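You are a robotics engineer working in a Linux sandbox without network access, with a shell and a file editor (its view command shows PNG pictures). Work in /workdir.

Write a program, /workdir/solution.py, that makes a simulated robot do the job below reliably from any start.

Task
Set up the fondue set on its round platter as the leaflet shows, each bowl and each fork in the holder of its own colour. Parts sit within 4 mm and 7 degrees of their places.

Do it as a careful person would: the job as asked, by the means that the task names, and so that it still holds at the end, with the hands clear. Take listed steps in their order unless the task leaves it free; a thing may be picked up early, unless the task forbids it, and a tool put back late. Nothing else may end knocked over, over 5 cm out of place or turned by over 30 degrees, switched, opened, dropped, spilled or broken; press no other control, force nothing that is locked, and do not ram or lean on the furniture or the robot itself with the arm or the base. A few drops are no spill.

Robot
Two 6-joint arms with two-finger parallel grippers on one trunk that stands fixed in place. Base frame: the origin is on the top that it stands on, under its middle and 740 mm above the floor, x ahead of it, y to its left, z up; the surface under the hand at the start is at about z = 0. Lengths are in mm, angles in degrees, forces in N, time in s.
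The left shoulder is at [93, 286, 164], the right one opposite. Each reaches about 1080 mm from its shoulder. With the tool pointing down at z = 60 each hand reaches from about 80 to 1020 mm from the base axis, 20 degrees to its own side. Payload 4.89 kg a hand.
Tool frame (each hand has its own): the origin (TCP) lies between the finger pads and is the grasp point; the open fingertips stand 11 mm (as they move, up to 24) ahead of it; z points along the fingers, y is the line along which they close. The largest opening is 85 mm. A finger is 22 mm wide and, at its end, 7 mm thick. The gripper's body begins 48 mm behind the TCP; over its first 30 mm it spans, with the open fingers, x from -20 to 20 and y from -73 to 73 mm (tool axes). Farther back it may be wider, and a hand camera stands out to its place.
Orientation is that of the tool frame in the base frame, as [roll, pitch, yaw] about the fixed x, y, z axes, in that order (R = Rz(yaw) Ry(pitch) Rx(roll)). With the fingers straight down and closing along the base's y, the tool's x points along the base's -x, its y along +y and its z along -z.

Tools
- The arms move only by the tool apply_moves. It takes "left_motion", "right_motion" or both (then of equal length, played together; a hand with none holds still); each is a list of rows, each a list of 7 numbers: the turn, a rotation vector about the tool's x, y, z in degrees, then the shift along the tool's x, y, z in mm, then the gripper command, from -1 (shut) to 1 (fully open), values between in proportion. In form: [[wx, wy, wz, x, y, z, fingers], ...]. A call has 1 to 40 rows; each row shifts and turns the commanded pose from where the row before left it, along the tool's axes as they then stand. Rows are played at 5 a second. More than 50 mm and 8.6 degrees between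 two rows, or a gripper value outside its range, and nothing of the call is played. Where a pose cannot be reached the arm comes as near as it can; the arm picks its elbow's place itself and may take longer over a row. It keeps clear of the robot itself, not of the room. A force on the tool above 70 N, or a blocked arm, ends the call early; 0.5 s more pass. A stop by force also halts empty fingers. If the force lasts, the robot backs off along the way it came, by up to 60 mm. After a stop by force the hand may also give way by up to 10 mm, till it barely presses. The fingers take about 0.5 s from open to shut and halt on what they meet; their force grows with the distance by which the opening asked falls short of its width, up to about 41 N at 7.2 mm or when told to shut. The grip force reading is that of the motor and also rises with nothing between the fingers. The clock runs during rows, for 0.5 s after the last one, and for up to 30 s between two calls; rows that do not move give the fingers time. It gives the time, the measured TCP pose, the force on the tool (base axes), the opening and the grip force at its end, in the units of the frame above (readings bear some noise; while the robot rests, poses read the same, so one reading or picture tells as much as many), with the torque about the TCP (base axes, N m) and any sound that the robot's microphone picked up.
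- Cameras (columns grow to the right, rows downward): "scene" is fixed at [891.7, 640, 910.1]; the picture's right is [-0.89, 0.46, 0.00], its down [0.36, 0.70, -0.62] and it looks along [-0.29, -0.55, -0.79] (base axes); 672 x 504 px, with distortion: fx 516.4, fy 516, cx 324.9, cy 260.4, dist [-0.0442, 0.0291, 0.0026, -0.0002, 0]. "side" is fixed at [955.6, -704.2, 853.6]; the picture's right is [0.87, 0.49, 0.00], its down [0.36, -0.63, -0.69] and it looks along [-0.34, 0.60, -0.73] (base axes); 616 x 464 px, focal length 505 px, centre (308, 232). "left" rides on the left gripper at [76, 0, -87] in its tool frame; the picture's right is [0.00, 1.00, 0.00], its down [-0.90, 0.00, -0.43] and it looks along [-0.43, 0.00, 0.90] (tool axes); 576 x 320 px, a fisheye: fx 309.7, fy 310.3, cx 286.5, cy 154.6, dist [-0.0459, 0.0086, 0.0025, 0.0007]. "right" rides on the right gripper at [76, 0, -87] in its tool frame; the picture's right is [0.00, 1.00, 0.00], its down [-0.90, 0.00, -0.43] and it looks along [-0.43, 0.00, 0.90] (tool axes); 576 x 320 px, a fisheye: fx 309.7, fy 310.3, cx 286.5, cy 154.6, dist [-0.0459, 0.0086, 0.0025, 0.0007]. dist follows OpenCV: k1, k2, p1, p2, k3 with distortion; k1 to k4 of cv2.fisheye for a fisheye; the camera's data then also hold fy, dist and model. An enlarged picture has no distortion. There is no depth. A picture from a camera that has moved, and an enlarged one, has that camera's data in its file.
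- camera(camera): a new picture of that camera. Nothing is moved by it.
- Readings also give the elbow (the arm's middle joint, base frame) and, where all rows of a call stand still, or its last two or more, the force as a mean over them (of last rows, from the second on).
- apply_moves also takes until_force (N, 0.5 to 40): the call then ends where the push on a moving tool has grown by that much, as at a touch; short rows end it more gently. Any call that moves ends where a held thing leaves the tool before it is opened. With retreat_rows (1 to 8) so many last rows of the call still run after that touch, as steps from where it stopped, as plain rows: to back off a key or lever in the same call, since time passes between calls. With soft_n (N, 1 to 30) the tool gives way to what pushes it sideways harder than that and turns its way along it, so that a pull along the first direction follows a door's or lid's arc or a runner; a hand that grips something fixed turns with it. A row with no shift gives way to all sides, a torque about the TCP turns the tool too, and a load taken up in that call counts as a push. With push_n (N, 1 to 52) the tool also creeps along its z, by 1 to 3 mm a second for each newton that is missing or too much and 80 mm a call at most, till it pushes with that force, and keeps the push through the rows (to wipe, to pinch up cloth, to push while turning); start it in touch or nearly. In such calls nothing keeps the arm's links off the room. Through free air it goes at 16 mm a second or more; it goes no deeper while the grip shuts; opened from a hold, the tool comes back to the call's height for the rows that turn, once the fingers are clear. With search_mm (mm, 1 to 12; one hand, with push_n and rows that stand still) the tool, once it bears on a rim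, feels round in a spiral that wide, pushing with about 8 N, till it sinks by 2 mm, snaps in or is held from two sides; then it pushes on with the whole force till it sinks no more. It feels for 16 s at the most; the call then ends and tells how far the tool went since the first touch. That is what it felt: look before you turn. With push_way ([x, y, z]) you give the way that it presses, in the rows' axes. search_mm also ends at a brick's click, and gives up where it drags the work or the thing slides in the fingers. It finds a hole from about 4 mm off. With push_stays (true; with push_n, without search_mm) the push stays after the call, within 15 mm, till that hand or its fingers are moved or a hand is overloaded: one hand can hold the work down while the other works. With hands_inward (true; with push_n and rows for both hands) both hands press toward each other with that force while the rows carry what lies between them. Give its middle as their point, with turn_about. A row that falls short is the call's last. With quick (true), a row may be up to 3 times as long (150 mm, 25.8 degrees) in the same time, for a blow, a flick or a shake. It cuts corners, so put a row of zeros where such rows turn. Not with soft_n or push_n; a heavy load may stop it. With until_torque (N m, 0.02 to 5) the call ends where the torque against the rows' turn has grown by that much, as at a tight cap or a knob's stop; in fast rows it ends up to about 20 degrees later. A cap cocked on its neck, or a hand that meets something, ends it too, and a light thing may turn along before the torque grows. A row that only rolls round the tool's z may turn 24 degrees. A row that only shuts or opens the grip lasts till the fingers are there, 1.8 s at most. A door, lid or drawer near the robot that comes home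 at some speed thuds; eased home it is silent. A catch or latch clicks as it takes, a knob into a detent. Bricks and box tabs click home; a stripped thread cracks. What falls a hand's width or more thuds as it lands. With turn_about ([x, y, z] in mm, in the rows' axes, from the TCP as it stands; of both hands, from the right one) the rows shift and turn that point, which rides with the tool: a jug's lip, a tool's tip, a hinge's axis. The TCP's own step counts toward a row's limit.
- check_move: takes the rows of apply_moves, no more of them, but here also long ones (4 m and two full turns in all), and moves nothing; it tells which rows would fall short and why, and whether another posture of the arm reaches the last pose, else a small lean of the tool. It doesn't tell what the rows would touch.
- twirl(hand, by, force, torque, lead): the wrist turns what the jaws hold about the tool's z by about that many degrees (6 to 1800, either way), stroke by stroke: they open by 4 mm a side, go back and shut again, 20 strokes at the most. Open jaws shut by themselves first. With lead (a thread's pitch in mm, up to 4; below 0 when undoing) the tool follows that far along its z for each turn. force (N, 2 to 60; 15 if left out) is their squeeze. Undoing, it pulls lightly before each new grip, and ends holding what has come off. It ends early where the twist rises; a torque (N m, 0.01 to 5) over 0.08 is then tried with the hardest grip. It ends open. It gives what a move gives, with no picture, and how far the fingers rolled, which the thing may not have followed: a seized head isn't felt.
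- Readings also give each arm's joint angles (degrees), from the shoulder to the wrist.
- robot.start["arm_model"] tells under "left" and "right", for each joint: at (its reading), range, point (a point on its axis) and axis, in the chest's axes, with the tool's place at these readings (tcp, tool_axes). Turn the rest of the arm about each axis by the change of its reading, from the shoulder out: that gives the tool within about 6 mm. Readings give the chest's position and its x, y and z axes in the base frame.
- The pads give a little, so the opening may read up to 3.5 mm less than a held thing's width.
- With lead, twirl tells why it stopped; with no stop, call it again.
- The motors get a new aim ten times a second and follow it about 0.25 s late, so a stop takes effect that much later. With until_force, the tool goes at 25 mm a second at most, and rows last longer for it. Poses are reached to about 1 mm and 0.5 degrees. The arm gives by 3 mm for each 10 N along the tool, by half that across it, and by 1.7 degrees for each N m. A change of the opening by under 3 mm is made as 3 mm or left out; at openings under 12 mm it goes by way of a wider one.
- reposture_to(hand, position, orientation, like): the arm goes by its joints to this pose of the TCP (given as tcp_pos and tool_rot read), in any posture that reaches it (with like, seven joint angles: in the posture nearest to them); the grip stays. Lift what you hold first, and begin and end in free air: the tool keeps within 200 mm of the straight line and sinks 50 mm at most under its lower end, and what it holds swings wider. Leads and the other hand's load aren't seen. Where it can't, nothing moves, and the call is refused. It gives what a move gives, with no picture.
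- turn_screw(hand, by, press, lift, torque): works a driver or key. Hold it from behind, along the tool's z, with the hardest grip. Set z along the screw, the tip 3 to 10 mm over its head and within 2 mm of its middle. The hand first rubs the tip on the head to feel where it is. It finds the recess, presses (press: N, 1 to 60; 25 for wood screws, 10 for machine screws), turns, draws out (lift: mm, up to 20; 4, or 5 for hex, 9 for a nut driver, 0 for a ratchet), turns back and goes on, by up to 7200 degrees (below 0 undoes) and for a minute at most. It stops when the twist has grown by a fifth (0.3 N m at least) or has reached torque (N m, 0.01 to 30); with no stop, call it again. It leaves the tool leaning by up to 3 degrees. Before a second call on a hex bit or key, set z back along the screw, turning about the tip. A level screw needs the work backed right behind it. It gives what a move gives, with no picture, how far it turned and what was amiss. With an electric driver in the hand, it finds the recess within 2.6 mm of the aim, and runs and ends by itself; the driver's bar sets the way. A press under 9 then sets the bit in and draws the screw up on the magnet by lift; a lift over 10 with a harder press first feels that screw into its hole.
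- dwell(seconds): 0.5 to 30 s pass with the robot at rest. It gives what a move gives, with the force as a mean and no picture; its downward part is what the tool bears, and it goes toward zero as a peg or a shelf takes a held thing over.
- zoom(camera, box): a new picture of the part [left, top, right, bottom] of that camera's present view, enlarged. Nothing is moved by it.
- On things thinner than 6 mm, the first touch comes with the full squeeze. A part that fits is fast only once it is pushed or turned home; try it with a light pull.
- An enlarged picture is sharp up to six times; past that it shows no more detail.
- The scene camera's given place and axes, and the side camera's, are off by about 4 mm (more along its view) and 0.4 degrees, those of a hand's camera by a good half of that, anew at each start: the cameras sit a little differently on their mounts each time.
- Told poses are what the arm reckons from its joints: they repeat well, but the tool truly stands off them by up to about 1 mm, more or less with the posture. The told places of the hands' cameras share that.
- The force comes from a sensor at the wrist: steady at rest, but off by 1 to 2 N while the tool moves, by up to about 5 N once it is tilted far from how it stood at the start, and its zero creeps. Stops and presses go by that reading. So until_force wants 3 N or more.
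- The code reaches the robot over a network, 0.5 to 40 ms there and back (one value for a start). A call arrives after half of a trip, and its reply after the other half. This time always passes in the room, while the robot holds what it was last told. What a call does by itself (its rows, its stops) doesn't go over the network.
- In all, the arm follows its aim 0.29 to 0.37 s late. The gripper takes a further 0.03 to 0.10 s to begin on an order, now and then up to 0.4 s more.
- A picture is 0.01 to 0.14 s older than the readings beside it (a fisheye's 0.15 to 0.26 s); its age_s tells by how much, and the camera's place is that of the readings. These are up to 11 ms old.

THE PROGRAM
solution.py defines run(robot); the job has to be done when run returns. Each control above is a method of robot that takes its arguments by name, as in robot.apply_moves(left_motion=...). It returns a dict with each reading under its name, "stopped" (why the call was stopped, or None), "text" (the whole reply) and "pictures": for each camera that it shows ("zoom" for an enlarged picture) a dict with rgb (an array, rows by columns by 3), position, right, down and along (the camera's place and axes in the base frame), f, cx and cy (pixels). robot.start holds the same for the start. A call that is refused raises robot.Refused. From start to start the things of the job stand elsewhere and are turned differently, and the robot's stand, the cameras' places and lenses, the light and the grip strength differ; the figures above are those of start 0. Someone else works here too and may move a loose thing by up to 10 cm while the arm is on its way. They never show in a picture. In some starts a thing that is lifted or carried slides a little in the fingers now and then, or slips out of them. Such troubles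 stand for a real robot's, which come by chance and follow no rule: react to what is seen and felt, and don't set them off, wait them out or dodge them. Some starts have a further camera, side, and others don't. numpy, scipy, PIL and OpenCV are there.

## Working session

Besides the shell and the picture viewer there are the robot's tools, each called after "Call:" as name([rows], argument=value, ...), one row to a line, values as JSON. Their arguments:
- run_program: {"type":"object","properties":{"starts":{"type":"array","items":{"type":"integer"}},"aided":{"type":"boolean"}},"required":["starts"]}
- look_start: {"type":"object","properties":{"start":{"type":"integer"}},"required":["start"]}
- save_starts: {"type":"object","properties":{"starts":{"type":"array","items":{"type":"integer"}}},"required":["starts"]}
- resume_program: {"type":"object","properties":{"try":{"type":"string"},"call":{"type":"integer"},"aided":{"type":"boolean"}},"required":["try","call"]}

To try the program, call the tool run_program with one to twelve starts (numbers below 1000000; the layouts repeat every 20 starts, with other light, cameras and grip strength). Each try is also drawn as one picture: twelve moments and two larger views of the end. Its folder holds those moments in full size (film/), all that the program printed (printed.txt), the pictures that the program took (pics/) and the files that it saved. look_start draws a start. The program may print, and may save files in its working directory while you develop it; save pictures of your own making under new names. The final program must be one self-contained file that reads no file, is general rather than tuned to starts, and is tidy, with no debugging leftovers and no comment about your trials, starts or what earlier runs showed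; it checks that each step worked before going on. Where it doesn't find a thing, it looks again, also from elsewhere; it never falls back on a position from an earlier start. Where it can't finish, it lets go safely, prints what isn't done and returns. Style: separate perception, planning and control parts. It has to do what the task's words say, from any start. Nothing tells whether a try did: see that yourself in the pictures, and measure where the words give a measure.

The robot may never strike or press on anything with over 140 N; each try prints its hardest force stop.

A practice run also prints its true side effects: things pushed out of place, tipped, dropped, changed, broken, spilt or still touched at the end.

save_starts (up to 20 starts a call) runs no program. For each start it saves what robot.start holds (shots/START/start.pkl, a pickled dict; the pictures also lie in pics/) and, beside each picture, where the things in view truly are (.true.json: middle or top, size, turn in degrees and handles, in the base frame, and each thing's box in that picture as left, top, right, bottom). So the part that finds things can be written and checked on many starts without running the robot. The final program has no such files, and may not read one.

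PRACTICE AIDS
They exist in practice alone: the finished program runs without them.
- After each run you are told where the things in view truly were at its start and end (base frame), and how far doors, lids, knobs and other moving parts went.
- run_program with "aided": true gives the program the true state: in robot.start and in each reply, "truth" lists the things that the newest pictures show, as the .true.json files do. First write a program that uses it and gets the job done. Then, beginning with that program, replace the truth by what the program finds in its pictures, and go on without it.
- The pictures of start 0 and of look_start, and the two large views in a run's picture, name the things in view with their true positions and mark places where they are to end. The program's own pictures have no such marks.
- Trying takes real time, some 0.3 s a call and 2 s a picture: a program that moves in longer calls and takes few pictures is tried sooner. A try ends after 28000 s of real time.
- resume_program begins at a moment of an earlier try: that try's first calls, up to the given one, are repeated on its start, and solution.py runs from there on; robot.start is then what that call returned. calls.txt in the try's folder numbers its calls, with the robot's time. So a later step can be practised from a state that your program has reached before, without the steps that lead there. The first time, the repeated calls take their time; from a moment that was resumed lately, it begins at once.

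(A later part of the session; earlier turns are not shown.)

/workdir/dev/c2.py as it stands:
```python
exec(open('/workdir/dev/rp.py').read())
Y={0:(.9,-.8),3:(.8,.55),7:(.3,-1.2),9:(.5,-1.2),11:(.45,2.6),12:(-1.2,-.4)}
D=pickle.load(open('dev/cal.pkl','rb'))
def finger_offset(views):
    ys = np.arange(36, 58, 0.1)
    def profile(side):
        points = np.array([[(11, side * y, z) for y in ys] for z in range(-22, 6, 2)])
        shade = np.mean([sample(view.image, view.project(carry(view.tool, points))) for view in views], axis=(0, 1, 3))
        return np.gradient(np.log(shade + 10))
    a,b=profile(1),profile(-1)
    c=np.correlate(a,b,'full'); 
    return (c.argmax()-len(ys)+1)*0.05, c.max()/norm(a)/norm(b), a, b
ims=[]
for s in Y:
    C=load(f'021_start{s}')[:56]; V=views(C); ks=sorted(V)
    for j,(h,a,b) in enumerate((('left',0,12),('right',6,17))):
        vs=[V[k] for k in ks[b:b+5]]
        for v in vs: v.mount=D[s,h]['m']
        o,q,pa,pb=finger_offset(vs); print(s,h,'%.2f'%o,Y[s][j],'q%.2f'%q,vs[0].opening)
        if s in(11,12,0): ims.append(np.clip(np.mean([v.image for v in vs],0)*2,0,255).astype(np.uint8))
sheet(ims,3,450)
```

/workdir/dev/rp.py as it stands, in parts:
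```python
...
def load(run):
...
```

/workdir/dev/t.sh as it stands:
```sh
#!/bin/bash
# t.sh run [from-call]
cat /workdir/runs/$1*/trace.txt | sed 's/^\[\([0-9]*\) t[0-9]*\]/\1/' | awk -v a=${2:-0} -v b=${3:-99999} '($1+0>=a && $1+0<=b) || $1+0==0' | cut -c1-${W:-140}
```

```bash
cd /workdir; for r in 7 9; do W=150 dev/t.sh 021_start$r | awk '/grip .* fork/{f=1} f' | grep -E "seat|held|gap|verify|inspect|there.*fork" | tr -s ' ' | cut -c1-120; echo; done; cat > /tmp/a.py <<'E'
exec(open('/workdir/dev/rp.py').read())
for s in(7,9):
    C=load(f'021_start{s}'); last={}
    for i,(n,kw,r) in enumerate(C):
        for t in r.get('truth') or []:
            if 'fork' in t['name'] and 'holder' not in t['name'] and (t['centre'][1]<200 and t['centre'][2]<132 or i==0):
                k=(t['centre'],t['yaw'],t['tilt'])
                if last.get(t['name'])!=k: print(s,i,t['name'],k,t['size'],t['foot_top_z'])
                last[t['name']]=k
E
python3 /tmp/a.py
```

```text
359 inspect yellow fork (544.3 442.0 10.1 h0.0 t5.0) [55.2 63.1] 0.98
364 seat (584.5 -105.8 219.7 h-41.8 t0.1) 0.0
367 held [-0.1 0.2 0.1] [-0.1 0. 0. ] 0.36 [0.4 0.1 5.1] [-0. -3.3 0. ] 0.35
370 gap False [ 0.2 -0.8 -3.1] [0.2 1.1 3.4]
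373 held [-0.1 0. 0.1] [0. 0.1 0. ] 0.36 [0.4 0. 5.2] [ 0.1 -3.3 0. ] 0.36
376 gap True [ 1. -0.6 -2.9] [1.6 1. 0.3]
381 verify (-0.5 -1.2 -0.0 h0.0 t0.5) 0.55 (-0.8 -1.2 -0.9 h-0.0 t0.5) 0.56 0.88
385 inspect red fork (620.0 441.6 11.1 h0.0 t5.1) [48.5 53.1] 0.98
390 seat (443.3 -60.1 220.2 h-54.0 t0.3) 0.0
394 held [-0.2 0.2 -0.7] [0. 0.5 0. ] 0.35 [4. 1.3 7.5] [-0.4 -9.8 -0. ] 0.31
397 gap True [-0.1 -0.2 -0.6] [0.9 0.8 0.3]
402 verify (1.4 0.1 -0.1 h0.0 t6.9) 0.6 (2.2 -0.1 -1.5 h0.0 t7.0) 0.62 0.98
406 inspect green fork (696.2 441.8 11.5 h0.0 t5.0) [47.1 50.2] 0.99
411 seat (670.9 14.4 218.4 h-29.8 t0.1) 0.0
414 held [-0.3 0.1 -0.4] [-0. 0.3 -0. ] 0.39 [1.6 0.1 7.6] [ 0.1 -6. 0. ] 0.36
417 gap True [ 0.2 0.3 -0.4] [1.1 1.2 0.4]
422 verify (-1.2 -0.5 -0.1 h0.0 t6.8) 0.58 (-1.7 -0.5 -1.6 h0.0 t6.8) 0.61 0.98
426 inspect purple fork (657.8 441.8 11.3 h0.0 t5.1) [50.3 55.5] 0.99
431 seat (443.3 88.7 219.8 h-35.9 t0.2) 0.0
434 held [ 0.2 0.3 -0.1] [ 0. -0.2 0. ] 0.4 [3. 0.4 4.9] [ 0.2 -5.8 0. ] 0.35
437 gap True [ 0.1 0.9 -1.8] [ 1.7 1.1 -0.1]
442 verify (-1.1 0.2 0.0 h-0.0 t6.1) 0.56 (-2.1 0.4 0.1 h-0.0 t6.4) 0.58 0.98
446 inspect blue fork (582.5 442.0 9.9 h0.0 t5.0) [51.3 60.7] 0.99
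451 seat (583.8 134.1 219.1 h-32.9 t0.3) 0.0
454 held [ 0.1 0.2 -0. ] [-0.2 0.4 -0. ] 0.31 [2.7 0.2 0.8] [-0.1 -3.4 0. ] 0.3
457 gap True [ 0.4 -0.4 -2.7] [ 0.9 1.4 -0.1]
462 verify (1.0 -0.7 -0.1 h-0.1 t6.7) 0.62 (4.9 -1.5 -1.3 h-0.2 t11.1) 0.5 0.98
490 there? yellow fork 0.35 3
490 there? red fork 0.36 4
490 there? green fork 0.26 3
490 there? purple fork 0.28 3
490 there? blue fork 0.27 3

341 inspect yellow fork (543.5 441.8 10.6 h0.0 t5.0) [52.1 56.2] 0.97
346 seat (582.2 -112.1 217.8 h-41.8 t0.0) 0.0
349 held [-0.1 0.5 0. ] [ 0. -0.1 -0. ] 0.34 [ 2.2 0.3 10. ] [-0.5 -8.4 -0. ] 0.31
352 gap True [ 0.3 -0.5 -1.7] [-0.6 -0.2 1.4]
357 verify (1.1 -0.7 -0.1 h-0.0 t6.8) 0.52 (1.7 -0.8 -2.2 h-0.0 t6.8) 0.54 0.98
361 inspect red fork (618.7 441.4 11.3 h0.0 t5.2) [48. 42.6] 0.97
366 seat (441.3 -66.8 219.5 h-54.3 t0.1) 0.0
370 held [-0.6 0.4 -0.7] [ 0. 0.7 -0. ] 0.33 [-0.2 0.3 -5.7] [ -0.2 -11.9 -0. ] 0.28
373 gap True [ 0.8 -0.5 0.1] [-0.8 0.1 1.1]
378 verify (-0.1 0.1 -0.0 h-0.0 t2.6) 0.42 (-0.1 0.1 -0.3 h-0.0 t2.6) 0.42 0.98
382 inspect green fork (695.1 441.5 11.2 h0.0 t5.1) [51.3 37.6] 0.97
387 seat (670.7 7.5 218.5 h-30.0 t0.0) 0.0
390 held [-0.1 0.7 -0.4] [ 0. -0. -0.] 0.37 [-0.4 0.7 -0.4] [-0.6 -8.9 -0. ] 0.31
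393 gap True [ 0.4 0.1 -0.1] [-0.6 -0.4 1.8]
398 verify (1.4 -0.6 -0.1 h-0.1 t6.8) 0.53 (2.3 -0.8 -1.1 h-0.1 t7.0) 0.54 0.98
402 inspect purple fork (656.9 441.5 11.3 h0.0 t5.1) [47.4 50.3] 0.97
407 seat (441.9 80.8 218.4 h-35.7 t0.0) 0.0
410 held [0.2 0.6 0.1] [ 0. -0.1 0. ] 0.47 [3. 0.5 6.3] [-0.2 -6.6 -0. ] 0.38
413 gap True [ 0.4 0.3 -0.4] [-0.4 0. 1. ]
418 verify (-1.5 0.5 -0.0 h-0.0 t6.3) 0.51 (-1.1 0.1 0.0 h-0.1 t11.5) 0.3 0.98
422 inspect blue fork (581.9 442.1 9.4 h0.0 t5.1) [52.8 57.6] 0.99
427 seat (582.8 127.8 218.4 h-32.9 t0.1) 0.0
430 held [-0.1 0.5 -0.1] [0.1 0.1 0. ] 0.35 [2.6 0.4 1. ] [-0.1 -3.9 -0. ] 0.34
433 gap True [ 0.7 -0.2 -2.2] [-0.7 -0.5 1. ]
438 verify (-1.0 0.5 -0.1 h-0.1 t6.2) 0.49 (-1.9 0.6 -1.8 h-0.1 t6.8) 0.5 0.98
466 there? yellow fork 0.35 3
466 there? red fork 0.37 4
466 there? green fork 0.24 2
466 there? purple fork 0.3 4
466 there? blue fork 0.36 3

7 0 fondue fork ([629.0, 442.0, 119.0], 90.0, 5) [13.0, 13.0, 215.0] [12.0, 227.0]
7 0 fondue fork ([553.0, 442.0, 119.0], 90.0, 5) [13.0, 13.0, 215.0] [12.0, 227.0]
7 0 fondue fork ([705.0, 442.0, 119.0], 90.0, 5) [13.0, 13.0, 215.0] [12.0, 227.0]
7 370 fondue fork ([584.0, -105.0, 130.0], 48.0, 0) [13.0, 13.0, 215.0] [22.0, 237.0]
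7 376 fondue fork ([584.0, -106.0, 130.0], 48.0, 0) [13.0, 13.0, 215.0] [22.0, 237.0]
7 377 fondue fork ([584.0, -105.0, 130.0], 48.0, 1) [13.0, 13.0, 215.0] [22.0, 237.0]
7 378 fondue fork ([582.0, -107.0, 130.0], 48.0, 0) [13.0, 13.0, 215.0] [22.0, 237.0]
7 397 fondue fork ([442.0, -59.0, 130.0], 37.0, 0) [13.0, 13.0, 215.0] [22.0, 237.0]
7 397 fondue fork ([583.0, -106.0, 130.0], 48.0, 0) [13.0, 13.0, 215.0] [22.0, 237.0]
7 398 fondue fork ([435.0, -53.0, 129.0], 39.0, 7) [13.0, 13.0, 215.0] [21.0, 236.0]
7 398 fondue fork ([583.0, -106.0, 130.0], 48.0, 0) [13.0, 13.0, 215.0] [22.0, 237.0]
7 399 fondue fork ([435.0, -53.0, 129.0], 39.0, 7) [13.0, 13.0, 215.0] [21.0, 236.0]
7 399 fondue fork ([583.0, -106.0, 130.0], 48.0, 0) [13.0, 13.0, 215.0] [22.0, 237.0]
7 400 fondue fork ([435.0, -53.0, 129.0], 39.0, 7) [13.0, 13.0, 215.0] [21.0, 236.0]
7 400 fondue fork ([583.0, -106.0, 130.0], 48.0, 0) [13.0, 13.0, 215.0] [22.0, 237.0]
7 401 fondue fork ([435.0, -53.0, 129.0], 39.0, 7) [13.0, 13.0, 215.0] [21.0, 236.0]
7 401 fondue fork ([583.0, -106.0, 130.0], 48.0, 0) [13.0, 13.0, 215.0] [22.0, 237.0]
7 402 fondue fork ([435.0, -53.0, 129.0], 39.0, 7) [13.0, 13.0, 215.0] [21.0, 236.0]
7 402 fondue fork ([583.0, -106.0, 130.0], 48.0, 0) [13.0, 13.0, 215.0] [22.0, 237.0]
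7 403 fondue fork ([435.0, -53.0, 129.0], 39.0, 7) [13.0, 13.0, 215.0] [21.0, 236.0]
7 403 fondue fork ([583.0, -106.0, 130.0], 48.0, 0) [13.0, 13.0, 215.0] [22.0, 237.0]
7 404 fondue fork ([435.0, -53.0, 129.0], 39.0, 7) [13.0, 13.0, 215.0] [21.0, 236.0]
7 404 fondue fork ([583.0, -106.0, 130.0], 48.0, 0) [13.0, 13.0, 215.0] [22.0, 237.0]
7 405 fondue fork ([435.0, -53.0, 129.0], 39.0, 7) [13.0, 13.0, 215.0] [21.0, 236.0]
7 405 fondue fork ([583.0, -106.0, 130.0], 48.0, 0) [13.0, 13.0, 215.0] [22.0, 237.0]
7 406 fondue fork ([435.0, -53.0, 129.0], 39.0, 7) [13.0, 13.0, 215.0] [21.0, 236.0]
7 406 fondue fork ([583.0, -106.0, 130.0], 48.0, 0) [13.0, 13.0, 215.0] [22.0, 237.0]
7 407 fondue fork ([435.0, -53.0, 129.0], 39.0, 7) [13.0, 13.0, 215.0] [21.0, 236.0]
7 407 fondue fork ([583.0, -106.0, 130.0], 48.0, 0) [13.0, 13.0, 215.0] [22.0, 237.0]
7 408 fondue fork ([435.0, -53.0, 129.0], 39.0, 7) [13.0, 13.0, 215.0] [21.0, 236.0]
7 408 fondue fork ([583.0, -106.0, 130.0], 48.0, 0) [13.0, 13.0, 215.0] [22.0, 237.0]
7 409 fondue fork ([435.0, -53.0, 129.0], 39.0, 7) [13.0, 13.0, 215.0] [21.0, 236.0]
7 409 fondue fork ([583.0, -106.0, 130.0], 48.0, 0) [13.0, 13.0, 215.0] [22.0, 237.0]
7 410 fondue fork ([435.0, -53.0, 129.0], 39.0, 7) [13.0, 13.0, 215.0] [21.0, 236.0]
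7 410 fondue fork ([583.0, -106.0, 130.0], 48.0, 0) [13.0, 13.0, 215.0] [22.0, 237.0]
7 411 fondue fork ([435.0, -53.0, 129.0], 39.0, 7) [13.0, 13.0, 215.0] [21.0, 236.0]
7 411 fondue fork ([583.0, -106.0, 130.0], 48.0, 0) [13.0, 13.0, 215.0] [22.0, 237.0]
7 412 fondue fork ([435.0, -53.0, 129.0], 39.0, 7) [13.0, 13.0, 215.0] [21.0, 236.0]
7 412 fondue fork ([583.0, -106.0, 130.0], 48.0, 0) [13.0, 13.0, 215.0] [22.0, 237.0]
7 413 fondue fork ([435.0, -53.0, 129.0], 39.0, 7) [13.0, 13.0, 215.0] [21.0, 236.0]
7 413 fondue fork ([583.0, -106.0, 130.0], 48.0, 0) [13.0, 13.0, 215.0] [22.0, 237.0]
7 414 fondue fork ([435.0, -53.0, 129.0], 39.0, 7) [13.0, 13.0, 215.0] [21.0, 236.0]
7 414 fondue fork ([583.0, -106.0, 130.0], 48.0, 0) [13.0, 13.0, 215.0] [22.0, 237.0]
7 415 fondue fork ([435.0, -53.0, 129.0], 39.0, 7) [13.0, 13.0, 215.0] [21.0, 236.0]
7 415 fondue fork ([583.0, -106.0, 130.0], 48.0, 0) [13.0, 13.0, 215.0] [22.0, 237.0]
7 416 fondue fork ([435.0, -53.0, 129.0], 39.0, 7) [13.0, 13.0, 215.0] [21.0, 236.0]
7 416 fondue fork ([583.0, -106.0, 130.0], 48.0, 0) [13.0, 13.0, 215.0] [22.0, 237.0]
7 417 fondue fork ([435.0, -53.0, 129.0], 39.0, 7) [13.0, 13.0, 215.0] [21.0, 236.0]
7 417 fondue fork ([583.0, -106.0, 130.0], 48.0, 0) [13.0, 13.0, 215.0] [22.0, 237.0]
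7 417 fondue fork ([671.0, 15.0, 130.0], 60.0, 0) [13.0, 13.0, 215.0] [22.0, 237.0]
7 418 fondue fork ([435.0, -53.0, 129.0], 39.0, 7) [13.0, 13.0, 215.0] [21.0, 236.0]
7 418 fondue fork ([583.0, -106.0, 130.0], 48.0, 0) [13.0, 13.0, 215.0] [22.0, 237.0]
7 418 fondue fork ([668.0, 17.0, 130.0], 61.0, 1) [13.0, 13.0, 215.0] [22.0, 237.0]
7 419 fondue fork ([435.0, -53.0, 129.0], 39.0, 7) [13.0, 13.0, 215.0] [21.0, 236.0]
7 419 fondue fork ([583.0, -106.0, 130.0], 48.0, 0) [13.0, 13.0, 215.0] [22.0, 237.0]
7 419 fondue fork ([661.0, 20.0, 129.0], 63.0, 7) [13.0, 13.0, 215.0] [21.0, 236.0]
7 420 fondue fork ([435.0, -53.0, 129.0], 39.0, 7) [13.0, 13.0, 215.0] [21.0, 236.0]
7 420 fondue fork ([583.0, -106.0, 130.0], 48.0, 0) [13.0, 13.0, 215.0] [22.0, 237.0]
7 420 fondue fork ([661.0, 20.0, 129.0], 63.0, 7) [13.0, 13.0, 215.0] [21.0, 236.0]
7 421 fondue fork ([435.0, -53.0, 129.0], 39.0, 7) [13.0, 13.0, 215.0] [21.0, 236.0]
7 421 fondue fork ([583.0, -106.0, 130.0], 48.0, 0) [13.0, 13.0, 215.0] [22.0, 237.0]
7 421 fondue fork ([661.0, 20.0, 129.0], 63.0, 7) [13.0, 13.0, 215.0] [21.0, 236.0]
7 422 fondue fork ([435.0, -53.0, 129.0], 39.0, 7) [13.0, 13.0, 215.0] [21.0, 236.0]
7 422 fondue fork ([583.0, -106.0, 130.0], 48.0, 0) [13.0, 13.0, 215.0] [22.0, 237.0]
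7 422 fondue fork ([661.0, 20.0, 129.0], 63.0, 7) [13.0, 13.0, 215.0] [21.0, 236.0]
7 423 fondue fork ([435.0, -53.0, 129.0], 39.0, 7) [13.0, 13.0, 215.0] [21.0, 236.0]
7 423 fondue fork ([583.0, -106.0, 130.0], 48.0, 0) [13.0, 13.0, 215.0] [22.0, 237.0]
7 423 fondue fork ([661.0, 20.0, 129.0], 63.0, 7) [13.0, 13.0, 215.0] [21.0, 236.0]
7 424 fondue fork ([435.0, -53.0, 129.0], 39.0, 7) [13.0, 13.0, 215.0] [21.0, 236.0]
7 424 fondue fork ([583.0, -106.0, 130.0], 48.0, 0) [13.0, 13.0, 215.0] [22.0, 237.0]
7 424 fondue fork ([661.0, 20.0, 129.0], 63.0, 7) [13.0, 13.0, 215.0] [21.0, 236.0]
7 425 fondue fork ([435.0, -53.0, 129.0], 39.0, 7) [13.0, 13.0, 215.0] [21.0, 236.0]
7 425 fondue fork ([583.0, -106.0, 130.0], 48.0, 0) [13.0, 13.0, 215.0] [22.0, 237.0]
7 425 fondue fork ([661.0, 20.0, 129.0], 63.0, 7) [13.0, 13.0, 215.0] [21.0, 236.0]
7 426 fondue fork ([435.0, -53.0, 129.0], 39.0, 7) [13.0, 13.0, 215.0] [21.0, 236.0]
7 426 fondue fork ([583.0, -106.0, 130.0], 48.0, 0) [13.0, 13.0, 215.0] [22.0, 237.0]
7 426 fondue fork ([661.0, 20.0, 129.0], 63.0, 7) [13.0, 13.0, 215.0] [21.0, 236.0]
7 427 fondue fork ([435.0, -53.0, 129.0], 39.0, 7) [13.0, 13.0, 215.0] [21.0, 236.0]
7 427 fondue fork ([583.0, -106.0, 130.0], 48.0, 0) [13.0, 13.0, 215.0] [22.0, 237.0]
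7 427 fondue fork ([661.0, 20.0, 129.0], 63.0, 7) [13.0, 13.0, 215.0] [21.0, 236.0]
7 428 fondue fork ([435.0, -53.0, 129.0], 39.0, 7) [13.0, 13.0, 215.0] [21.0, 236.0]
7 428 fondue fork ([583.0, -106.0, 130.0], 48.0, 0) [13.0, 13.0, 215.0] [22.0, 237.0]
7 428 fondue fork ([661.0, 20.0, 129.0], 63.0, 7) [13.0, 13.0, 215.0] [21.0, 236.0]
7 429 fondue fork ([435.0, -53.0, 129.0], 39.0, 7) [13.0, 13.0, 215.0] [21.0, 236.0]
7 429 fondue fork ([583.0, -106.0, 130.0], 48.0, 0) [13.0, 13.0, 215.0] [22.0, 237.0]
7 429 fondue fork ([661.0, 20.0, 129.0], 63.0, 7) [13.0, 13.0, 215.0] [21.0, 236.0]
7 430 fondue fork ([435.0, -53.0, 129.0], 39.0, 7) [13.0, 13.0, 215.0] [21.0, 236.0]
7 430 fondue fork ([583.0, -106.0, 130.0], 48.0, 0) [13.0, 13.0, 215.0] [22.0, 237.0]
7 430 fondue fork ([661.0, 20.0, 129.0], 63.0, 7) [13.0, 13.0, 215.0] [21.0, 236.0]
7 431 fondue fork ([435.0, -53.0, 129.0], 39.0, 7) [13.0, 13.0, 215.0] [21.0, 236.0]
7 431 fondue fork ([583.0, -106.0, 130.0], 48.0, 0) [13.0, 13.0, 215.0] [22.0, 237.0]
7 431 fondue fork ([661.0, 20.0, 129.0], 63.0, 7) [13.0, 13.0, 215.0] [21.0, 236.0]
7 432 fondue fork ([435.0, -53.0, 129.0], 39.0, 7) [13.0, 13.0, 215.0] [21.0, 236.0]
7 432 fondue fork ([583.0, -106.0, 130.0], 48.0, 0) [13.0, 13.0, 215.0] [22.0, 237.0]
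7 432 fondue fork ([661.0, 20.0, 129.0], 63.0, 7) [13.0, 13.0, 215.0] [21.0, 236.0]
7 433 fondue fork ([435.0, -53.0, 129.0], 39.0, 7) [13.0, 13.0, 215.0] [21.0, 236.0]
7 433 fondue fork ([583.0, -106.0, 130.0], 48.0, 0) [13.0, 13.0, 215.0] [22.0, 237.0]
7 433 fondue fork ([661.0, 20.0, 129.0], 63.0, 7) [13.0, 13.0, 215.0] [21.0, 236.0]
7 434 fondue fork ([435.0, -53.0, 129.0], 39.0, 7) [13.0, 13.0, 215.0] [21.0, 236.0]
7 434 fondue fork ([583.0, -106.0, 130.0], 48.0, 0) [13.0, 13.0, 215.0] [22.0, 237.0]
7 434 fondue fork ([661.0, 20.0, 129.0], 63.0, 7) [13.0, 13.0, 215.0] [21.0, 236.0]
7 435 fondue fork ([435.0, -53.0, 129.0], 39.0, 7) [13.0, 13.0, 215.0] [21.0, 236.0]
7 435 fondue fork ([583.0, -106.0, 130.0], 48.0, 0) [13.0, 13.0, 215.0] [22.0, 237.0]
7 435 fondue fork ([661.0, 20.0, 129.0], 63.0, 7) [13.0, 13.0, 215.0] [21.0, 236.0]
7 436 fondue fork ([435.0, -53.0, 129.0], 39.0, 7) [13.0, 13.0, 215.0] [21.0, 236.0]
7 436 fondue fork ([583.0, -106.0, 130.0], 48.0, 0) [13.0, 13.0, 215.0] [22.0, 237.0]
7 436 fondue fork ([661.0, 20.0, 129.0], 63.0, 7) [13.0, 13.0, 215.0] [21.0, 236.0]
7 437 fondue fork ([435.0, -53.0, 129.0], 39.0, 7) [13.0, 13.0, 215.0] [21.0, 236.0]
7 437 fondue fork ([583.0, -106.0, 130.0], 48.0, 0) [13.0, 13.0, 215.0] [22.0, 237.0]
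7 437 fondue fork ([661.0, 20.0, 129.0], 63.0, 7) [13.0, 13.0, 215.0] [21.0, 236.0]
7 438 fondue fork ([435.0, -53.0, 129.0], 39.0, 7) [13.0, 13.0, 215.0] [21.0, 236.0]
7 438 fondue fork ([583.0, -106.0, 130.0], 48.0, 0) [13.0, 13.0, 215.0] [22.0, 237.0]
7 438 fondue fork ([661.0, 20.0, 129.0], 63.0, 7) [13.0, 13.0, 215.0] [21.0, 236.0]
7 439 fondue fork ([435.0, -53.0, 129.0], 39.0, 7) [13.0, 13.0, 215.0] [21.0, 236.0]
7 439 fondue fork ([583.0, -106.0, 130.0], 48.0, 0) [13.0, 13.0, 215.0] [22.0, 237.0]
7 439 fondue fork ([661.0, 20.0, 129.0], 63.0, 7) [13.0, 13.0, 215.0] [21.0, 236.0]
7 440 fondue fork ([435.0, -53.0, 129.0], 39.0, 7) [13.0, 13.0, 215.0] [21.0, 236.0]
7 440 fondue fork ([583.0, -106.0, 130.0], 48.0, 0) [13.0, 13.0, 215.0] [22.0, 237.0]
7 440 fondue fork ([661.0, 20.0, 129.0], 63.0, 7) [13.0, 13.0, 215.0] [21.0, 236.0]
7 441 fondue fork ([435.0, -53.0, 129.0], 39.0, 7) [13.0, 13.0, 215.0] [21.0, 236.0]
7 441 fondue fork ([583.0, -106.0, 130.0], 48.0, 0) [13.0, 13.0, 215.0] [22.0, 237.0]
7 441 fondue fork ([661.0, 20.0, 129.0], 63.0, 7) [13.0, 13.0, 215.0] [21.0, 236.0]
7 442 fondue fork ([435.0, -53.0, 129.0], 39.0, 7) [13.0, 13.0, 215.0] [21.0, 236.0]
7 442 fondue fork ([583.0, -106.0, 130.0], 48.0, 0) [13.0, 13.0, 215.0] [22.0, 237.0]
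7 442 fondue fork ([661.0, 20.0, 129.0], 63.0, 7) [13.0, 13.0, 215.0] [21.0, 236.0]
7 443 fondue fork ([435.0, -53.0, 129.0], 39.0, 7) [13.0, 13.0, 215.0] [21.0, 236.0]
7 443 fondue fork ([583.0, -106.0, 130.0], 48.0, 0) [13.0, 13.0, 215.0] [22.0, 237.0]
7 443 fondue fork ([661.0, 20.0, 129.0], 63.0, 7) [13.0, 13.0, 215.0] [21.0, 236.0]
7 444 fondue fork ([435.0, -53.0, 129.0], 39.0, 7) [13.0, 13.0, 215.0] [21.0, 236.0]
7 444 fondue fork ([583.0, -106.0, 130.0], 48.0, 0) [13.0, 13.0, 215.0] [22.0, 237.0]
7 444 fondue fork ([661.0, 20.0, 129.0], 63.0, 7) [13.0, 13.0, 215.0] [21.0, 236.0]
7 445 fondue fork ([435.0, -53.0, 129.0], 39.0, 7) [13.0, 13.0, 215.0] [21.0, 236.0]
7 445 fondue fork ([583.0, -106.0, 130.0], 48.0, 0) [13.0, 13.0, 215.0] [22.0, 237.0]
7 445 fondue fork ([661.0, 20.0, 129.0], 63.0, 7) [13.0, 13.0, 215.0] [21.0, 236.0]
7 446 fondue fork ([435.0, -53.0, 129.0], 39.0, 7) [13.0, 13.0, 215.0] [21.0, 236.0]
< truncated lines 200-437 >
....0, 129.0], 48.0, 7) [13.0, 13.0, 215.0] [21.0, 236.0]
9 410 fondue fork ([661.0, 13.0, 129.0], 58.0, 7) [13.0, 13.0, 215.0] [21.0, 236.0]
9 411 fondue fork ([445.0, -70.0, 130.0], 37.0, 2) [13.0, 13.0, 215.0] [22.0, 237.0]
9 411 fondue fork ([574.0, -106.0, 129.0], 48.0, 7) [13.0, 13.0, 215.0] [21.0, 236.0]
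9 411 fondue fork ([661.0, 13.0, 129.0], 58.0, 7) [13.0, 13.0, 215.0] [21.0, 236.0]
9 412 fondue fork ([445.0, -70.0, 130.0], 37.0, 2) [13.0, 13.0, 215.0] [22.0, 237.0]
9 412 fondue fork ([574.0, -106.0, 129.0], 48.0, 7) [13.0, 13.0, 215.0] [21.0, 236.0]
9 412 fondue fork ([661.0, 13.0, 129.0], 58.0, 7) [13.0, 13.0, 215.0] [21.0, 236.0]
9 413 fondue fork ([445.0, -70.0, 130.0], 37.0, 2) [13.0, 13.0, 215.0] [22.0, 237.0]
9 413 fondue fork ([574.0, -106.0, 129.0], 48.0, 7) [13.0, 13.0, 215.0] [21.0, 236.0]
9 413 fondue fork ([661.0, 13.0, 129.0], 58.0, 7) [13.0, 13.0, 215.0] [21.0, 236.0]
9 414 fondue fork ([445.0, -70.0, 130.0], 37.0, 2) [13.0, 13.0, 215.0] [22.0, 237.0]
9 414 fondue fork ([574.0, -106.0, 129.0], 48.0, 7) [13.0, 13.0, 215.0] [21.0, 236.0]
9 414 fondue fork ([661.0, 13.0, 129.0], 58.0, 7) [13.0, 13.0, 215.0] [21.0, 236.0]
9 415 fondue fork ([445.0, -70.0, 130.0], 37.0, 2) [13.0, 13.0, 215.0] [22.0, 237.0]
9 415 fondue fork ([574.0, -106.0, 129.0], 48.0, 7) [13.0, 13.0, 215.0] [21.0, 236.0]
9 415 fondue fork ([661.0, 13.0, 129.0], 58.0, 7) [13.0, 13.0, 215.0] [21.0, 236.0]
9 416 fondue fork ([445.0, -70.0, 130.0], 37.0, 2) [13.0, 13.0, 215.0] [22.0, 237.0]
9 416 fondue fork ([574.0, -106.0, 129.0], 48.0, 7) [13.0, 13.0, 215.0] [21.0, 236.0]
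9 416 fondue fork ([661.0, 13.0, 129.0], 58.0, 7) [13.0, 13.0, 215.0] [21.0, 236.0]
9 417 fondue fork ([445.0, -70.0, 130.0], 37.0, 2) [13.0, 13.0, 215.0] [22.0, 237.0]
9 417 fondue fork ([574.0, -106.0, 129.0], 48.0, 7) [13.0, 13.0, 215.0] [21.0, 236.0]
9 417 fondue fork ([661.0, 13.0, 129.0], 58.0, 7) [13.0, 13.0, 215.0] [21.0, 236.0]
9 418 fondue fork ([445.0, -70.0, 130.0], 37.0, 2) [13.0, 13.0, 215.0] [22.0, 237.0]
9 418 fondue fork ([574.0, -106.0, 129.0], 48.0, 7) [13.0, 13.0, 215.0] [21.0, 236.0]
9 418 fondue fork ([661.0, 13.0, 129.0], 58.0, 7) [13.0, 13.0, 215.0] [21.0, 236.0]
9 419 fondue fork ([445.0, -70.0, 130.0], 37.0, 2) [13.0, 13.0, 215.0] [22.0, 237.0]
9 419 fondue fork ([574.0, -106.0, 129.0], 48.0, 7) [13.0, 13.0, 215.0] [21.0, 236.0]
9 419 fondue fork ([661.0, 13.0, 129.0], 58.0, 7) [13.0, 13.0, 215.0] [21.0, 236.0]
9 420 fondue fork ([445.0, -70.0, 130.0], 37.0, 2) [13.0, 13.0, 215.0] [22.0, 237.0]
9 420 fondue fork ([574.0, -106.0, 129.0], 48.0, 7) [13.0, 13.0, 215.0] [21.0, 236.0]
9 420 fondue fork ([661.0, 13.0, 129.0], 58.0, 7) [13.0, 13.0, 215.0] [21.0, 236.0]
9 421 fondue fork ([445.0, -70.0, 130.0], 37.0, 2) [13.0, 13.0, 215.0] [22.0, 237.0]
9 421 fondue fork ([574.0, -106.0, 129.0], 48.0, 7) [13.0, 13.0, 215.0] [21.0, 236.0]
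9 421 fondue fork ([661.0, 13.0, 129.0], 58.0, 7) [13.0, 13.0, 215.0] [21.0, 236.0]
9 422 fondue fork ([445.0, -70.0, 130.0], 37.0, 2) [13.0, 13.0, 215.0] [22.0, 237.0]
9 422 fondue fork ([574.0, -106.0, 129.0], 48.0, 7) [13.0, 13.0, 215.0] [21.0, 236.0]
9 422 fondue fork ([661.0, 13.0, 129.0], 58.0, 7) [13.0, 13.0, 215.0] [21.0, 236.0]
9 423 fondue fork ([445.0, -70.0, 130.0], 37.0, 2) [13.0, 13.0, 215.0] [22.0, 237.0]
9 423 fondue fork ([574.0, -106.0, 129.0], 48.0, 7) [13.0, 13.0, 215.0] [21.0, 236.0]
9 423 fondue fork ([661.0, 13.0, 129.0], 58.0, 7) [13.0, 13.0, 215.0] [21.0, 236.0]
9 424 fondue fork ([445.0, -70.0, 130.0], 37.0, 2) [13.0, 13.0, 215.0] [22.0, 237.0]
9 424 fondue fork ([574.0, -106.0, 129.0], 48.0, 7) [13.0, 13.0, 215.0] [21.0, 236.0]
9 424 fondue fork ([661.0, 13.0, 129.0], 58.0, 7) [13.0, 13.0, 215.0] [21.0, 236.0]
9 425 fondue fork ([445.0, -70.0, 130.0], 37.0, 2) [13.0, 13.0, 215.0] [22.0, 237.0]
9 425 fondue fork ([574.0, -106.0, 129.0], 48.0, 7) [13.0, 13.0, 215.0] [21.0, 236.0]
9 425 fondue fork ([661.0, 13.0, 129.0], 58.0, 7) [13.0, 13.0, 215.0] [21.0, 236.0]
9 426 fondue fork ([445.0, -70.0, 130.0], 37.0, 2) [13.0, 13.0, 215.0] [22.0, 237.0]
9 426 fondue fork ([574.0, -106.0, 129.0], 48.0, 7) [13.0, 13.0, 215.0] [21.0, 236.0]
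9 426 fondue fork ([661.0, 13.0, 129.0], 58.0, 7) [13.0, 13.0, 215.0] [21.0, 236.0]
9 427 fondue fork ([445.0, -70.0, 130.0], 37.0, 2) [13.0, 13.0, 215.0] [22.0, 237.0]
9 427 fondue fork ([574.0, -106.0, 129.0], 48.0, 7) [13.0, 13.0, 215.0] [21.0, 236.0]
9 427 fondue fork ([661.0, 13.0, 129.0], 58.0, 7) [13.0, 13.0, 215.0] [21.0, 236.0]
9 428 fondue fork ([445.0, -70.0, 130.0], 37.0, 2) [13.0, 13.0, 215.0] [22.0, 237.0]
9 428 fondue fork ([574.0, -106.0, 129.0], 48.0, 7) [13.0, 13.0, 215.0] [21.0, 236.0]
9 428 fondue fork ([661.0, 13.0, 129.0], 58.0, 7) [13.0, 13.0, 215.0] [21.0, 236.0]
9 429 fondue fork ([445.0, -70.0, 130.0], 37.0, 2) [13.0, 13.0, 215.0] [22.0, 237.0]
9 429 fondue fork ([574.0, -106.0, 129.0], 48.0, 7) [13.0, 13.0, 215.0] [21.0, 236.0]
9 429 fondue fork ([661.0, 13.0, 129.0], 58.0, 7) [13.0, 13.0, 215.0] [21.0, 236.0]
9 430 fondue fork ([445.0, -70.0, 130.0], 37.0, 2) [13.0, 13.0, 215.0] [22.0, 237.0]
9 430 fondue fork ([574.0, -106.0, 129.0], 48.0, 7) [13.0, 13.0, 215.0] [21.0, 236.0]
9 430 fondue fork ([661.0, 13.0, 129.0], 58.0, 7) [13.0, 13.0, 215.0] [21.0, 236.0]
9 431 fondue fork ([445.0, -70.0, 130.0], 37.0, 2) [13.0, 13.0, 215.0] [22.0, 237.0]
9 431 fondue fork ([574.0, -106.0, 129.0], 48.0, 7) [13.0, 13.0, 215.0] [21.0, 236.0]
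9 431 fondue fork ([661.0, 13.0, 129.0], 58.0, 7) [13.0, 13.0, 215.0] [21.0, 236.0]
9 432 fondue fork ([445.0, -70.0, 130.0], 37.0, 2) [13.0, 13.0, 215.0] [22.0, 237.0]
9 432 fondue fork ([574.0, -106.0, 129.0], 48.0, 7) [13.0, 13.0, 215.0] [21.0, 236.0]
9 432 fondue fork ([661.0, 13.0, 129.0], 58.0, 7) [13.0, 13.0, 215.0] [21.0, 236.0]
9 433 fondue fork ([445.0, -70.0, 130.0], 37.0, 2) [13.0, 13.0, 215.0] [22.0, 237.0]
9 433 fondue fork ([574.0, -106.0, 129.0], 48.0, 7) [13.0, 13.0, 215.0] [21.0, 236.0]
9 433 fondue fork ([661.0, 13.0, 129.0], 58.0, 7) [13.0, 13.0, 215.0] [21.0, 236.0]
9 434 fondue fork ([445.0, -70.0, 130.0], 37.0, 2) [13.0, 13.0, 215.0] [22.0, 237.0]
9 434 fondue fork ([574.0, -106.0, 129.0], 48.0, 7) [13.0, 13.0, 215.0] [21.0, 236.0]
9 434 fondue fork ([661.0, 13.0, 129.0], 58.0, 7) [13.0, 13.0, 215.0] [21.0, 236.0]
9 435 fondue fork ([445.0, -70.0, 130.0], 37.0, 2) [13.0, 13.0, 215.0] [22.0, 237.0]
9 435 fondue fork ([574.0, -106.0, 129.0], 48.0, 7) [13.0, 13.0, 215.0] [21.0, 236.0]
9 435 fondue fork ([661.0, 13.0, 129.0], 58.0, 7) [13.0, 13.0, 215.0] [21.0, 236.0]
9 436 fondue fork ([445.0, -70.0, 130.0], 37.0, 2) [13.0, 13.0, 215.0] [22.0, 237.0]
9 436 fondue fork ([574.0, -106.0, 129.0], 48.0, 7) [13.0, 13.0, 215.0] [21.0, 236.0]
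9 436 fondue fork ([661.0, 13.0, 129.0], 58.0, 7) [13.0, 13.0, 215.0] [21.0, 236.0]
9 437 fondue fork ([445.0, -70.0, 130.0], 37.0, 2) [13.0, 13.0, 215.0] [22.0, 237.0]
9 437 fondue fork ([574.0, -106.0, 129.0], 48.0, 7) [13.0, 13.0, 215.0] [21.0, 236.0]
9 437 fondue fork ([661.0, 13.0, 129.0], 58.0, 7) [13.0, 13.0, 215.0] [21.0, 236.0]
9 438 fondue fork ([445.0, -70.0, 130.0], 37.0, 2) [13.0, 13.0, 215.0] [22.0, 237.0]
9 438 fondue fork ([574.0, -106.0, 129.0], 48.0, 7) [13.0, 13.0, 215.0] [21.0, 236.0]
9 438 fondue fork ([661.0, 13.0, 129.0], 58.0, 7) [13.0, 13.0, 215.0] [21.0, 236.0]
9 439 fondue fork ([445.0, -70.0, 130.0], 37.0, 2) [13.0, 13.0, 215.0] [22.0, 237.0]
9 439 fondue fork ([574.0, -106.0, 129.0], 48.0, 7) [13.0, 13.0, 215.0] [21.0, 236.0]
9 439 fondue fork ([661.0, 13.0, 129.0], 58.0, 7) [13.0, 13.0, 215.0] [21.0, 236.0]
9 440 fondue fork ([445.0, -70.0, 130.0], 37.0, 2) [13.0, 13.0, 215.0] [22.0, 237.0]
9 440 fondue fork ([574.0, -106.0, 129.0], 48.0, 7) [13.0, 13.0, 215.0] [21.0, 236.0]
9 440 fondue fork ([661.0, 13.0, 129.0], 58.0, 7) [13.0, 13.0, 215.0] [21.0, 236.0]
9 441 fondue fork ([445.0, -70.0, 130.0], 37.0, 2) [13.0, 13.0, 215.0] [22.0, 237.0]
9 441 fondue fork ([574.0, -106.0, 129.0], 48.0, 7) [13.0, 13.0, 215.0] [21.0, 236.0]
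9 441 fondue fork ([661.0, 13.0, 129.0], 58.0, 7) [13.0, 13.0, 215.0] [21.0, 236.0]
9 442 fondue fork ([445.0, -70.0, 130.0], 37.0, 2) [13.0, 13.0, 215.0] [22.0, 237.0]
9 442 fondue fork ([574.0, -106.0, 129.0], 48.0, 7) [13.0, 13.0, 215.0] [21.0, 236.0]
9 442 fondue fork ([661.0, 13.0, 129.0], 58.0, 7) [13.0, 13.0, 215.0] [21.0, 236.0]
9 443 fondue fork ([445.0, -70.0, 130.0], 37.0, 2) [13.0, 13.0, 215.0] [22.0, 237.0]
9 443 fondue fork ([574.0, -106.0, 129.0], 48.0, 7) [13.0, 13.0, 215.0] [21.0, 236.0]
9 443 fondue fork ([661.0, 13.0, 129.0], 58.0, 7) [13.0, 13.0, 215.0] [21.0, 236.0]
9 444 fondue fork ([445.0, -70.0, 130.0], 37.0, 2) [13.0, 13.0, 215.0] [22.0, 237.0]
9 444 fondue fork ([574.0, -106.0, 129.0], 48.0, 7) [13.0, 13.0, 215.0] [21.0, 236.0]
9 444 fondue fork ([661.0, 13.0, 129.0], 58.0, 7) [13.0, 13.0, 215.0] [21.0, 236.0]
9 445 fondue fork ([445.0, -70.0, 130.0], 37.0, 2) [13.0, 13.0, 215.0] [22.0, 237.0]
9 445 fondue fork ([574.0, -106.0, 129.0], 48.0, 7) [13.0, 13.0, 215.0] [21.0, 236.0]
9 445 fondue fork ([661.0, 13.0, 129.0], 58.0, 7) [13.0, 13.0, 215.0] [21.0, 236.0]
9 446 fondue fork ([445.0, -70.0, 130.0], 37.0, 2) [13.0, 13.0, 215.0] [22.0, 237.0]
9 446 fondue fork ([574.0, -106.0, 129.0], 48.0, 7) [13.0, 13.0, 215.0] [21.0, 236.0]
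9 446 fondue fork ([661.0, 13.0, 129.0], 58.0, 7) [13.0, 13.0, 215.0] [21.0, 236.0]
9 447 fondue fork ([445.0, -70.0, 130.0], 37.0, 2) [13.0, 13.0, 215.0] [22.0, 237.0]
9 447 fondue fork ([574.0, -106.0, 129.0], 48.0, 7) [13.0, 13.0, 215.0] [21.0, 236.0]
9 447 fondue fork ([661.0, 13.0, 129.0], 58.0, 7) [13.0, 13.0, 215.0] [21.0, 236.0]
9 448 fondue fork ([445.0, -70.0, 130.0], 37.0, 2) [13.0, 13.0, 215.0] [22.0, 237.0]
9 448 fondue fork ([574.0, -106.0, 129.0], 48.0, 7) [13.0, 13.0, 215.0] [21.0, 236.0]
9 448 fondue fork ([661.0, 13.0, 129.0], 58.0, 7) [13.0, 13.0, 215.0] [21.0, 236.0]
9 449 fondue fork ([445.0, -70.0, 130.0], 37.0, 2) [13.0, 13.0, 215.0] [22.0, 237.0]
9 449 fondue fork ([574.0, -106.0, 129.0], 48.0, 7) [13.0, 13.0, 215.0] [21.0, 236.0]
9 449 fondue fork ([661.0, 13.0, 129.0], 58.0, 7) [13.0, 13.0, 215.0] [21.0, 236.0]
9 450 fondue fork ([445.0, -70.0, 130.0], 37.0, 2) [13.0, 13.0, 215.0] [22.0, 237.0]
9 450 fondue fork ([574.0, -106.0, 129.0], 48.0, 7) [13.0, 13.0, 215.0] [21.0, 236.0]
9 450 fondue fork ([661.0, 13.0, 129.0], 58.0, 7) [13.0, 13.0, 215.0] [21.0, 236.0]
9 451 fondue fork ([445.0, -70.0, 130.0], 37.0, 2) [13.0, 13.0, 215.0] [22.0, 237.0]
9 451 fondue fork ([574.0, -106.0, 129.0], 48.0, 7) [13.0, 13.0, 215.0] [21.0, 236.0]
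9 451 fondue fork ([661.0, 13.0, 129.0], 58.0, 7) [13.0, 13.0, 215.0] [21.0, 236.0]
9 452 fondue fork ([445.0, -70.0, 130.0], 37.0, 2) [13.0, 13.0, 215.0] [22.0, 237.0]
9 452 fondue fork ([574.0, -106.0, 129.0], 48.0, 7) [13.0, 13.0, 215.0] [21.0, 236.0]
9 452 fondue fork ([661.0, 13.0, 129.0], 58.0, 7) [13.0, 13.0, 215.0] [21.0, 236.0]
9 453 fondue fork ([445.0, -70.0, 130.0], 37.0, 2) [13.0, 13.0, 215.0] [22.0, 237.0]
9 453 fondue fork ([574.0, -106.0, 129.0], 48.0, 7) [13.0, 13.0, 215.0] [21.0, 236.0]
9 453 fondue fork ([661.0, 13.0, 129.0], 58.0, 7) [13.0, 13.0, 215.0] [21.0, 236.0]
9 454 fondue fork ([445.0, -70.0, 130.0], 37.0, 2) [13.0, 13.0, 215.0] [22.0, 237.0]
9 454 fondue fork ([574.0, -106.0, 129.0], 48.0, 7) [13.0, 13.0, 215.0] [21.0, 236.0]
9 454 fondue fork ([661.0, 13.0, 129.0], 58.0, 7) [13.0, 13.0, 215.0] [21.0, 236.0]
9 455 fondue fork ([445.0, -70.0, 130.0], 37.0, 2) [13.0, 13.0, 215.0] [22.0, 237.0]
9 455 fondue fork ([574.0, -106.0, 129.0], 48.0, 7) [13.0, 13.0, 215.0] [21.0, 236.0]
9 455 fondue fork ([661.0, 13.0, 129.0], 58.0, 7) [13.0, 13.0, 215.0] [21.0, 236.0]
9 456 fondue fork ([445.0, -70.0, 130.0], 37.0, 2) [13.0, 13.0, 215.0] [22.0, 237.0]
9 456 fondue fork ([574.0, -106.0, 129.0], 48.0, 7) [13.0, 13.0, 215.0] [21.0, 236.0]
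9 456 fondue fork ([661.0, 13.0, 129.0], 58.0, 7) [13.0, 13.0, 215.0] [21.0, 236.0]
9 457 fondue fork ([445.0, -70.0, 130.0], 37.0, 2) [13.0, 13.0, 215.0] [22.0, 237.0]
9 457 fondue fork ([574.0, -106.0, 129.0], 48.0, 7) [13.0, 13.0, 215.0] [21.0, 236.0]
9 457 fondue fork ([661.0, 13.0, 129.0], 58.0, 7) [13.0, 13.0, 215.0] [21.0, 236.0]
9 458 fondue fork ([445.0, -70.0, 130.0], 37.0, 2) [13.0, 13.0, 215.0] [22.0, 237.0]
9 458 fondue fork ([574.0, -106.0, 129.0], 48.0, 7) [13.0, 13.0, 215.0] [21.0, 236.0]
9 458 fondue fork ([661.0, 13.0, 129.0], 58.0, 7) [13.0, 13.0, 215.0] [21.0, 236.0]
9 459 fondue fork ([445.0, -70.0, 130.0], 37.0, 2) [13.0, 13.0, 215.0] [22.0, 237.0]
9 459 fondue fork ([574.0, -106.0, 129.0], 48.0, 7) [13.0, 13.0, 215.0] [21.0, 236.0]
9 459 fondue fork ([661.0, 13.0, 129.0], 58.0, 7) [13.0, 13.0, 215.0] [21.0, 236.0]
9 460 fondue fork ([445.0, -70.0, 130.0], 37.0, 2) [13.0, 13.0, 215.0] [22.0, 237.0]
9 460 fondue fork ([574.0, -106.0, 129.0], 48.0, 7) [13.0, 13.0, 215.0] [21.0, 236.0]
9 460 fondue fork ([661.0, 13.0, 129.0], 58.0, 7) [13.0, 13.0, 215.0] [21.0, 236.0]
9 461 fondue fork ([445.0, -70.0, 130.0], 37.0, 2) [13.0, 13.0, 215.0] [22.0, 237.0]
9 461 fondue fork ([574.0, -106.0, 129.0], 48.0, 7) [13.0, 13.0, 215.0] [21.0, 236.0]
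9 461 fondue fork ([661.0, 13.0, 129.0], 58.0, 7) [13.0, 13.0, 215.0] [21.0, 236.0]
9 462 fondue fork ([445.0, -70.0, 130.0], 37.0, 2) [13.0, 13.0, 215.0] [22.0, 237.0]
9 462 fondue fork ([574.0, -106.0, 129.0], 48.0, 7) [13.0, 13.0, 215.0] [21.0, 236.0]
9 462 fondue fork ([661.0, 13.0, 129.0], 58.0, 7) [13.0, 13.0, 215.0] [21.0, 236.0]
9 463 fondue fork ([445.0, -70.0, 130.0], 37.0, 2) [13.0, 13.0, 215.0] [22.0, 237.0]
9 463 fondue fork ([574.0, -106.0, 129.0], 48.0, 7) [13.0, 13.0, 215.0] [21.0, 236.0]
9 463 fondue fork ([661.0, 13.0, 129.0], 58.0, 7) [13.0, 13.0, 215.0] [21.0, 236.0]
9 464 fondue fork ([445.0, -70.0, 130.0], 37.0, 2) [13.0, 13.0, 215.0] [22.0, 237.0]
9 464 fondue fork ([574.0, -106.0, 129.0], 48.0, 7) [13.0, 13.0, 215.0] [21.0, 236.0]
9 464 fondue fork ([661.0, 13.0, 129.0], 58.0, 7) [13.0, 13.0, 215.0] [21.0, 236.0]
9 465 fondue fork ([445.0, -70.0, 130.0], 37.0, 2) [13.0, 13.0, 215.0] [22.0, 237.0]
9 465 fondue fork ([574.0, -106.0, 129.0], 48.0, 7) [13.0, 13.0, 215.0] [21.0, 236.0]
9 465 fondue fork ([661.0, 13.0, 129.0], 58.0, 7) [13.0, 13.0, 215.0] [21.0, 236.0]
9 466 fondue fork ([445.0, -70.0, 130.0], 37.0, 2) [13.0, 13.0, 215.0] [22.0, 237.0]
9 466 fondue fork ([574.0, -106.0, 129.0], 48.0, 7) [13.0, 13.0, 215.0] [21.0, 236.0]
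9 466 fondue fork ([661.0, 13.0, 129.0], 58.0, 7) [13.0, 13.0, 215.0] [21.0, 236.0]
9 467 fondue fork ([445.0, -70.0, 130.0], 37.0, 2) [13.0, 13.0, 215.0] [22.0, 237.0]
9 467 fondue fork ([574.0, -106.0, 129.0], 48.0, 7) [13.0, 13.0, 215.0] [21.0, 236.0]
9 467 fondue fork ([661.0, 13.0, 129.0], 58.0, 7) [13.0, 13.0, 215.0] [21.0, 236.0]
9 468 fondue fork ([445.0, -70.0, 130.0], 37.0, 2) [13.0, 13.0, 215.0] [22.0, 237.0]
9 468 fondue fork ([574.0, -106.0, 129.0], 48.0, 7) [13.0, 13.0, 215.0] [21.0, 236.0]
9 468 fondue fork ([661.0, 13.0, 129.0], 58.0, 7) [13.0, 13.0, 215.0] [21.0, 236.0]
```

```bash
cd /workdir
grep -h MISHAP runs/0{13,14,21}_*/trace.txt | grep -v "no room\|not where" | cut -c1-200; cat > /tmp/a.py <<'E'
exec(open('/workdir/dev/rp.py').read())
C=load('021_start0')
for i,(n,kw,r) in enumerate(C):
    if r.get('stopped') and 'left the tool' in r['stopped'] or 'thud' in r.get('text',''):
        for j in range(i-2,i+2):
            n,kw,r=C[j]; rows=kw.get('left_motion')
            print(j,n,len(rows or []),r.get('time'),r.get('left_tcp_pos'),r.get('left_grip_width'),r.get('left_grip_force'),r.get('stopped'),'thud' in r['text'])
E
python3 /tmp/a.py | head -12; W=150 dev/t.sh 021_start0 | grep -B7 -A1 "MISHAP.*bowl" | head -12
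```

```text
[183 t358] MISHAP trivet it is no longer between the fingers
[248 t470] MISHAP yellow bowl the left hand fell short by 403 mm (stopped in row 7 (left hand): the held thing left the tool; the commanded pose is now the measured one)
[355 t647] MISHAP pan the fingers met something on the way down
[376 t681] MISHAP pan the fingers met something on the way down
[397 t715] MISHAP pan the fingers met something on the way down
[418 t750] MISHAP pan the fingers met something on the way down
[439 t785] MISHAP pan the fingers met something on the way down
[101 t191] MISHAP crown the right hand fell short by 30 mm (stopped in row 8 (right hand): the arm was blocked (upper arm on something outside); the commanded pose is now the measured one)
[104 t196] MISHAP crown the right hand fell short by 53 mm (stopped in row 5 (right hand): the arm was blocked (upper arm on something outside); the commanded pose is now the measured one)
[107 t202] MISHAP crown the right hand fell short by 98 mm (stopped in row 6 (right hand): the arm was blocked (upper arm on something outside); the commanded pose is now the measured one)
[379 t782] MISHAP yellow fork it does not go into its holder
[420 t851] MISHAP yellow fork it was not found
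[453 t902] MISHAP yellow fork it was not found
[486 t952] MISHAP yellow fork it was not found
[241 t451] MISHAP red bowl the left hand fell short by 220 mm (stopped in row 5 (left hand): the held thing left the tool; the commanded pose is now the measured one)
[411 t771] MISHAP guard it does not sit in its place
[197 t358] MISHAP crown it does not go into its holder
[205 t393] MISHAP leg it does not sit in its place
[359 t656] MISHAP guard it does not sit in its place
239 apply_moves 4 447.6 [508.0, 214.8, 47.6] 55.5 40.6 None False
240 apply_moves 4 449.0 [508.2, 214.8, 67.6] 55.5 40.7 None False
241 apply_moves 24 450.6 [503.2, 203.8, 137.4] 43.3 0.1 stopped in row 5 (left hand): the held thing left the tool; the commanded pose is now the measured one False
242 apply_moves 3 451.9 [503.2, 203.6, 137.3] 43.3 0.2 None False
231 grip red bowl (507.7 214.8 48.7 h-30.0 t0.0) 42.38
235 inspect red bowl (507.9 214.9 12.0 h-0.0 t0.0) [66.6 66. ] 0.95
235 grip red bowl (507.9 214.9 48.2 h-30.0 t0.0) 37.38
237 at grip False [-0.1 -0.   0.7] [-0.4  0.   0.8]
238   confirm (0.1 -0.2 0.3 h-0.0 t0.1) 0.61 0.96
240 lifted 55.5 [ 0.   0.1 -1. ]
240 seat (419.6 8.0 57.4 h-31.0 t0.3) 42.46
241 MISHAP red bowl the left hand fell short by 220 mm (stopped in row 5 (left hand): the held thing left the tool; the commanded pose is now the meas
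272 stock (537.7 6.5 -0.1 h-0.9 t0.0) 0.41
```

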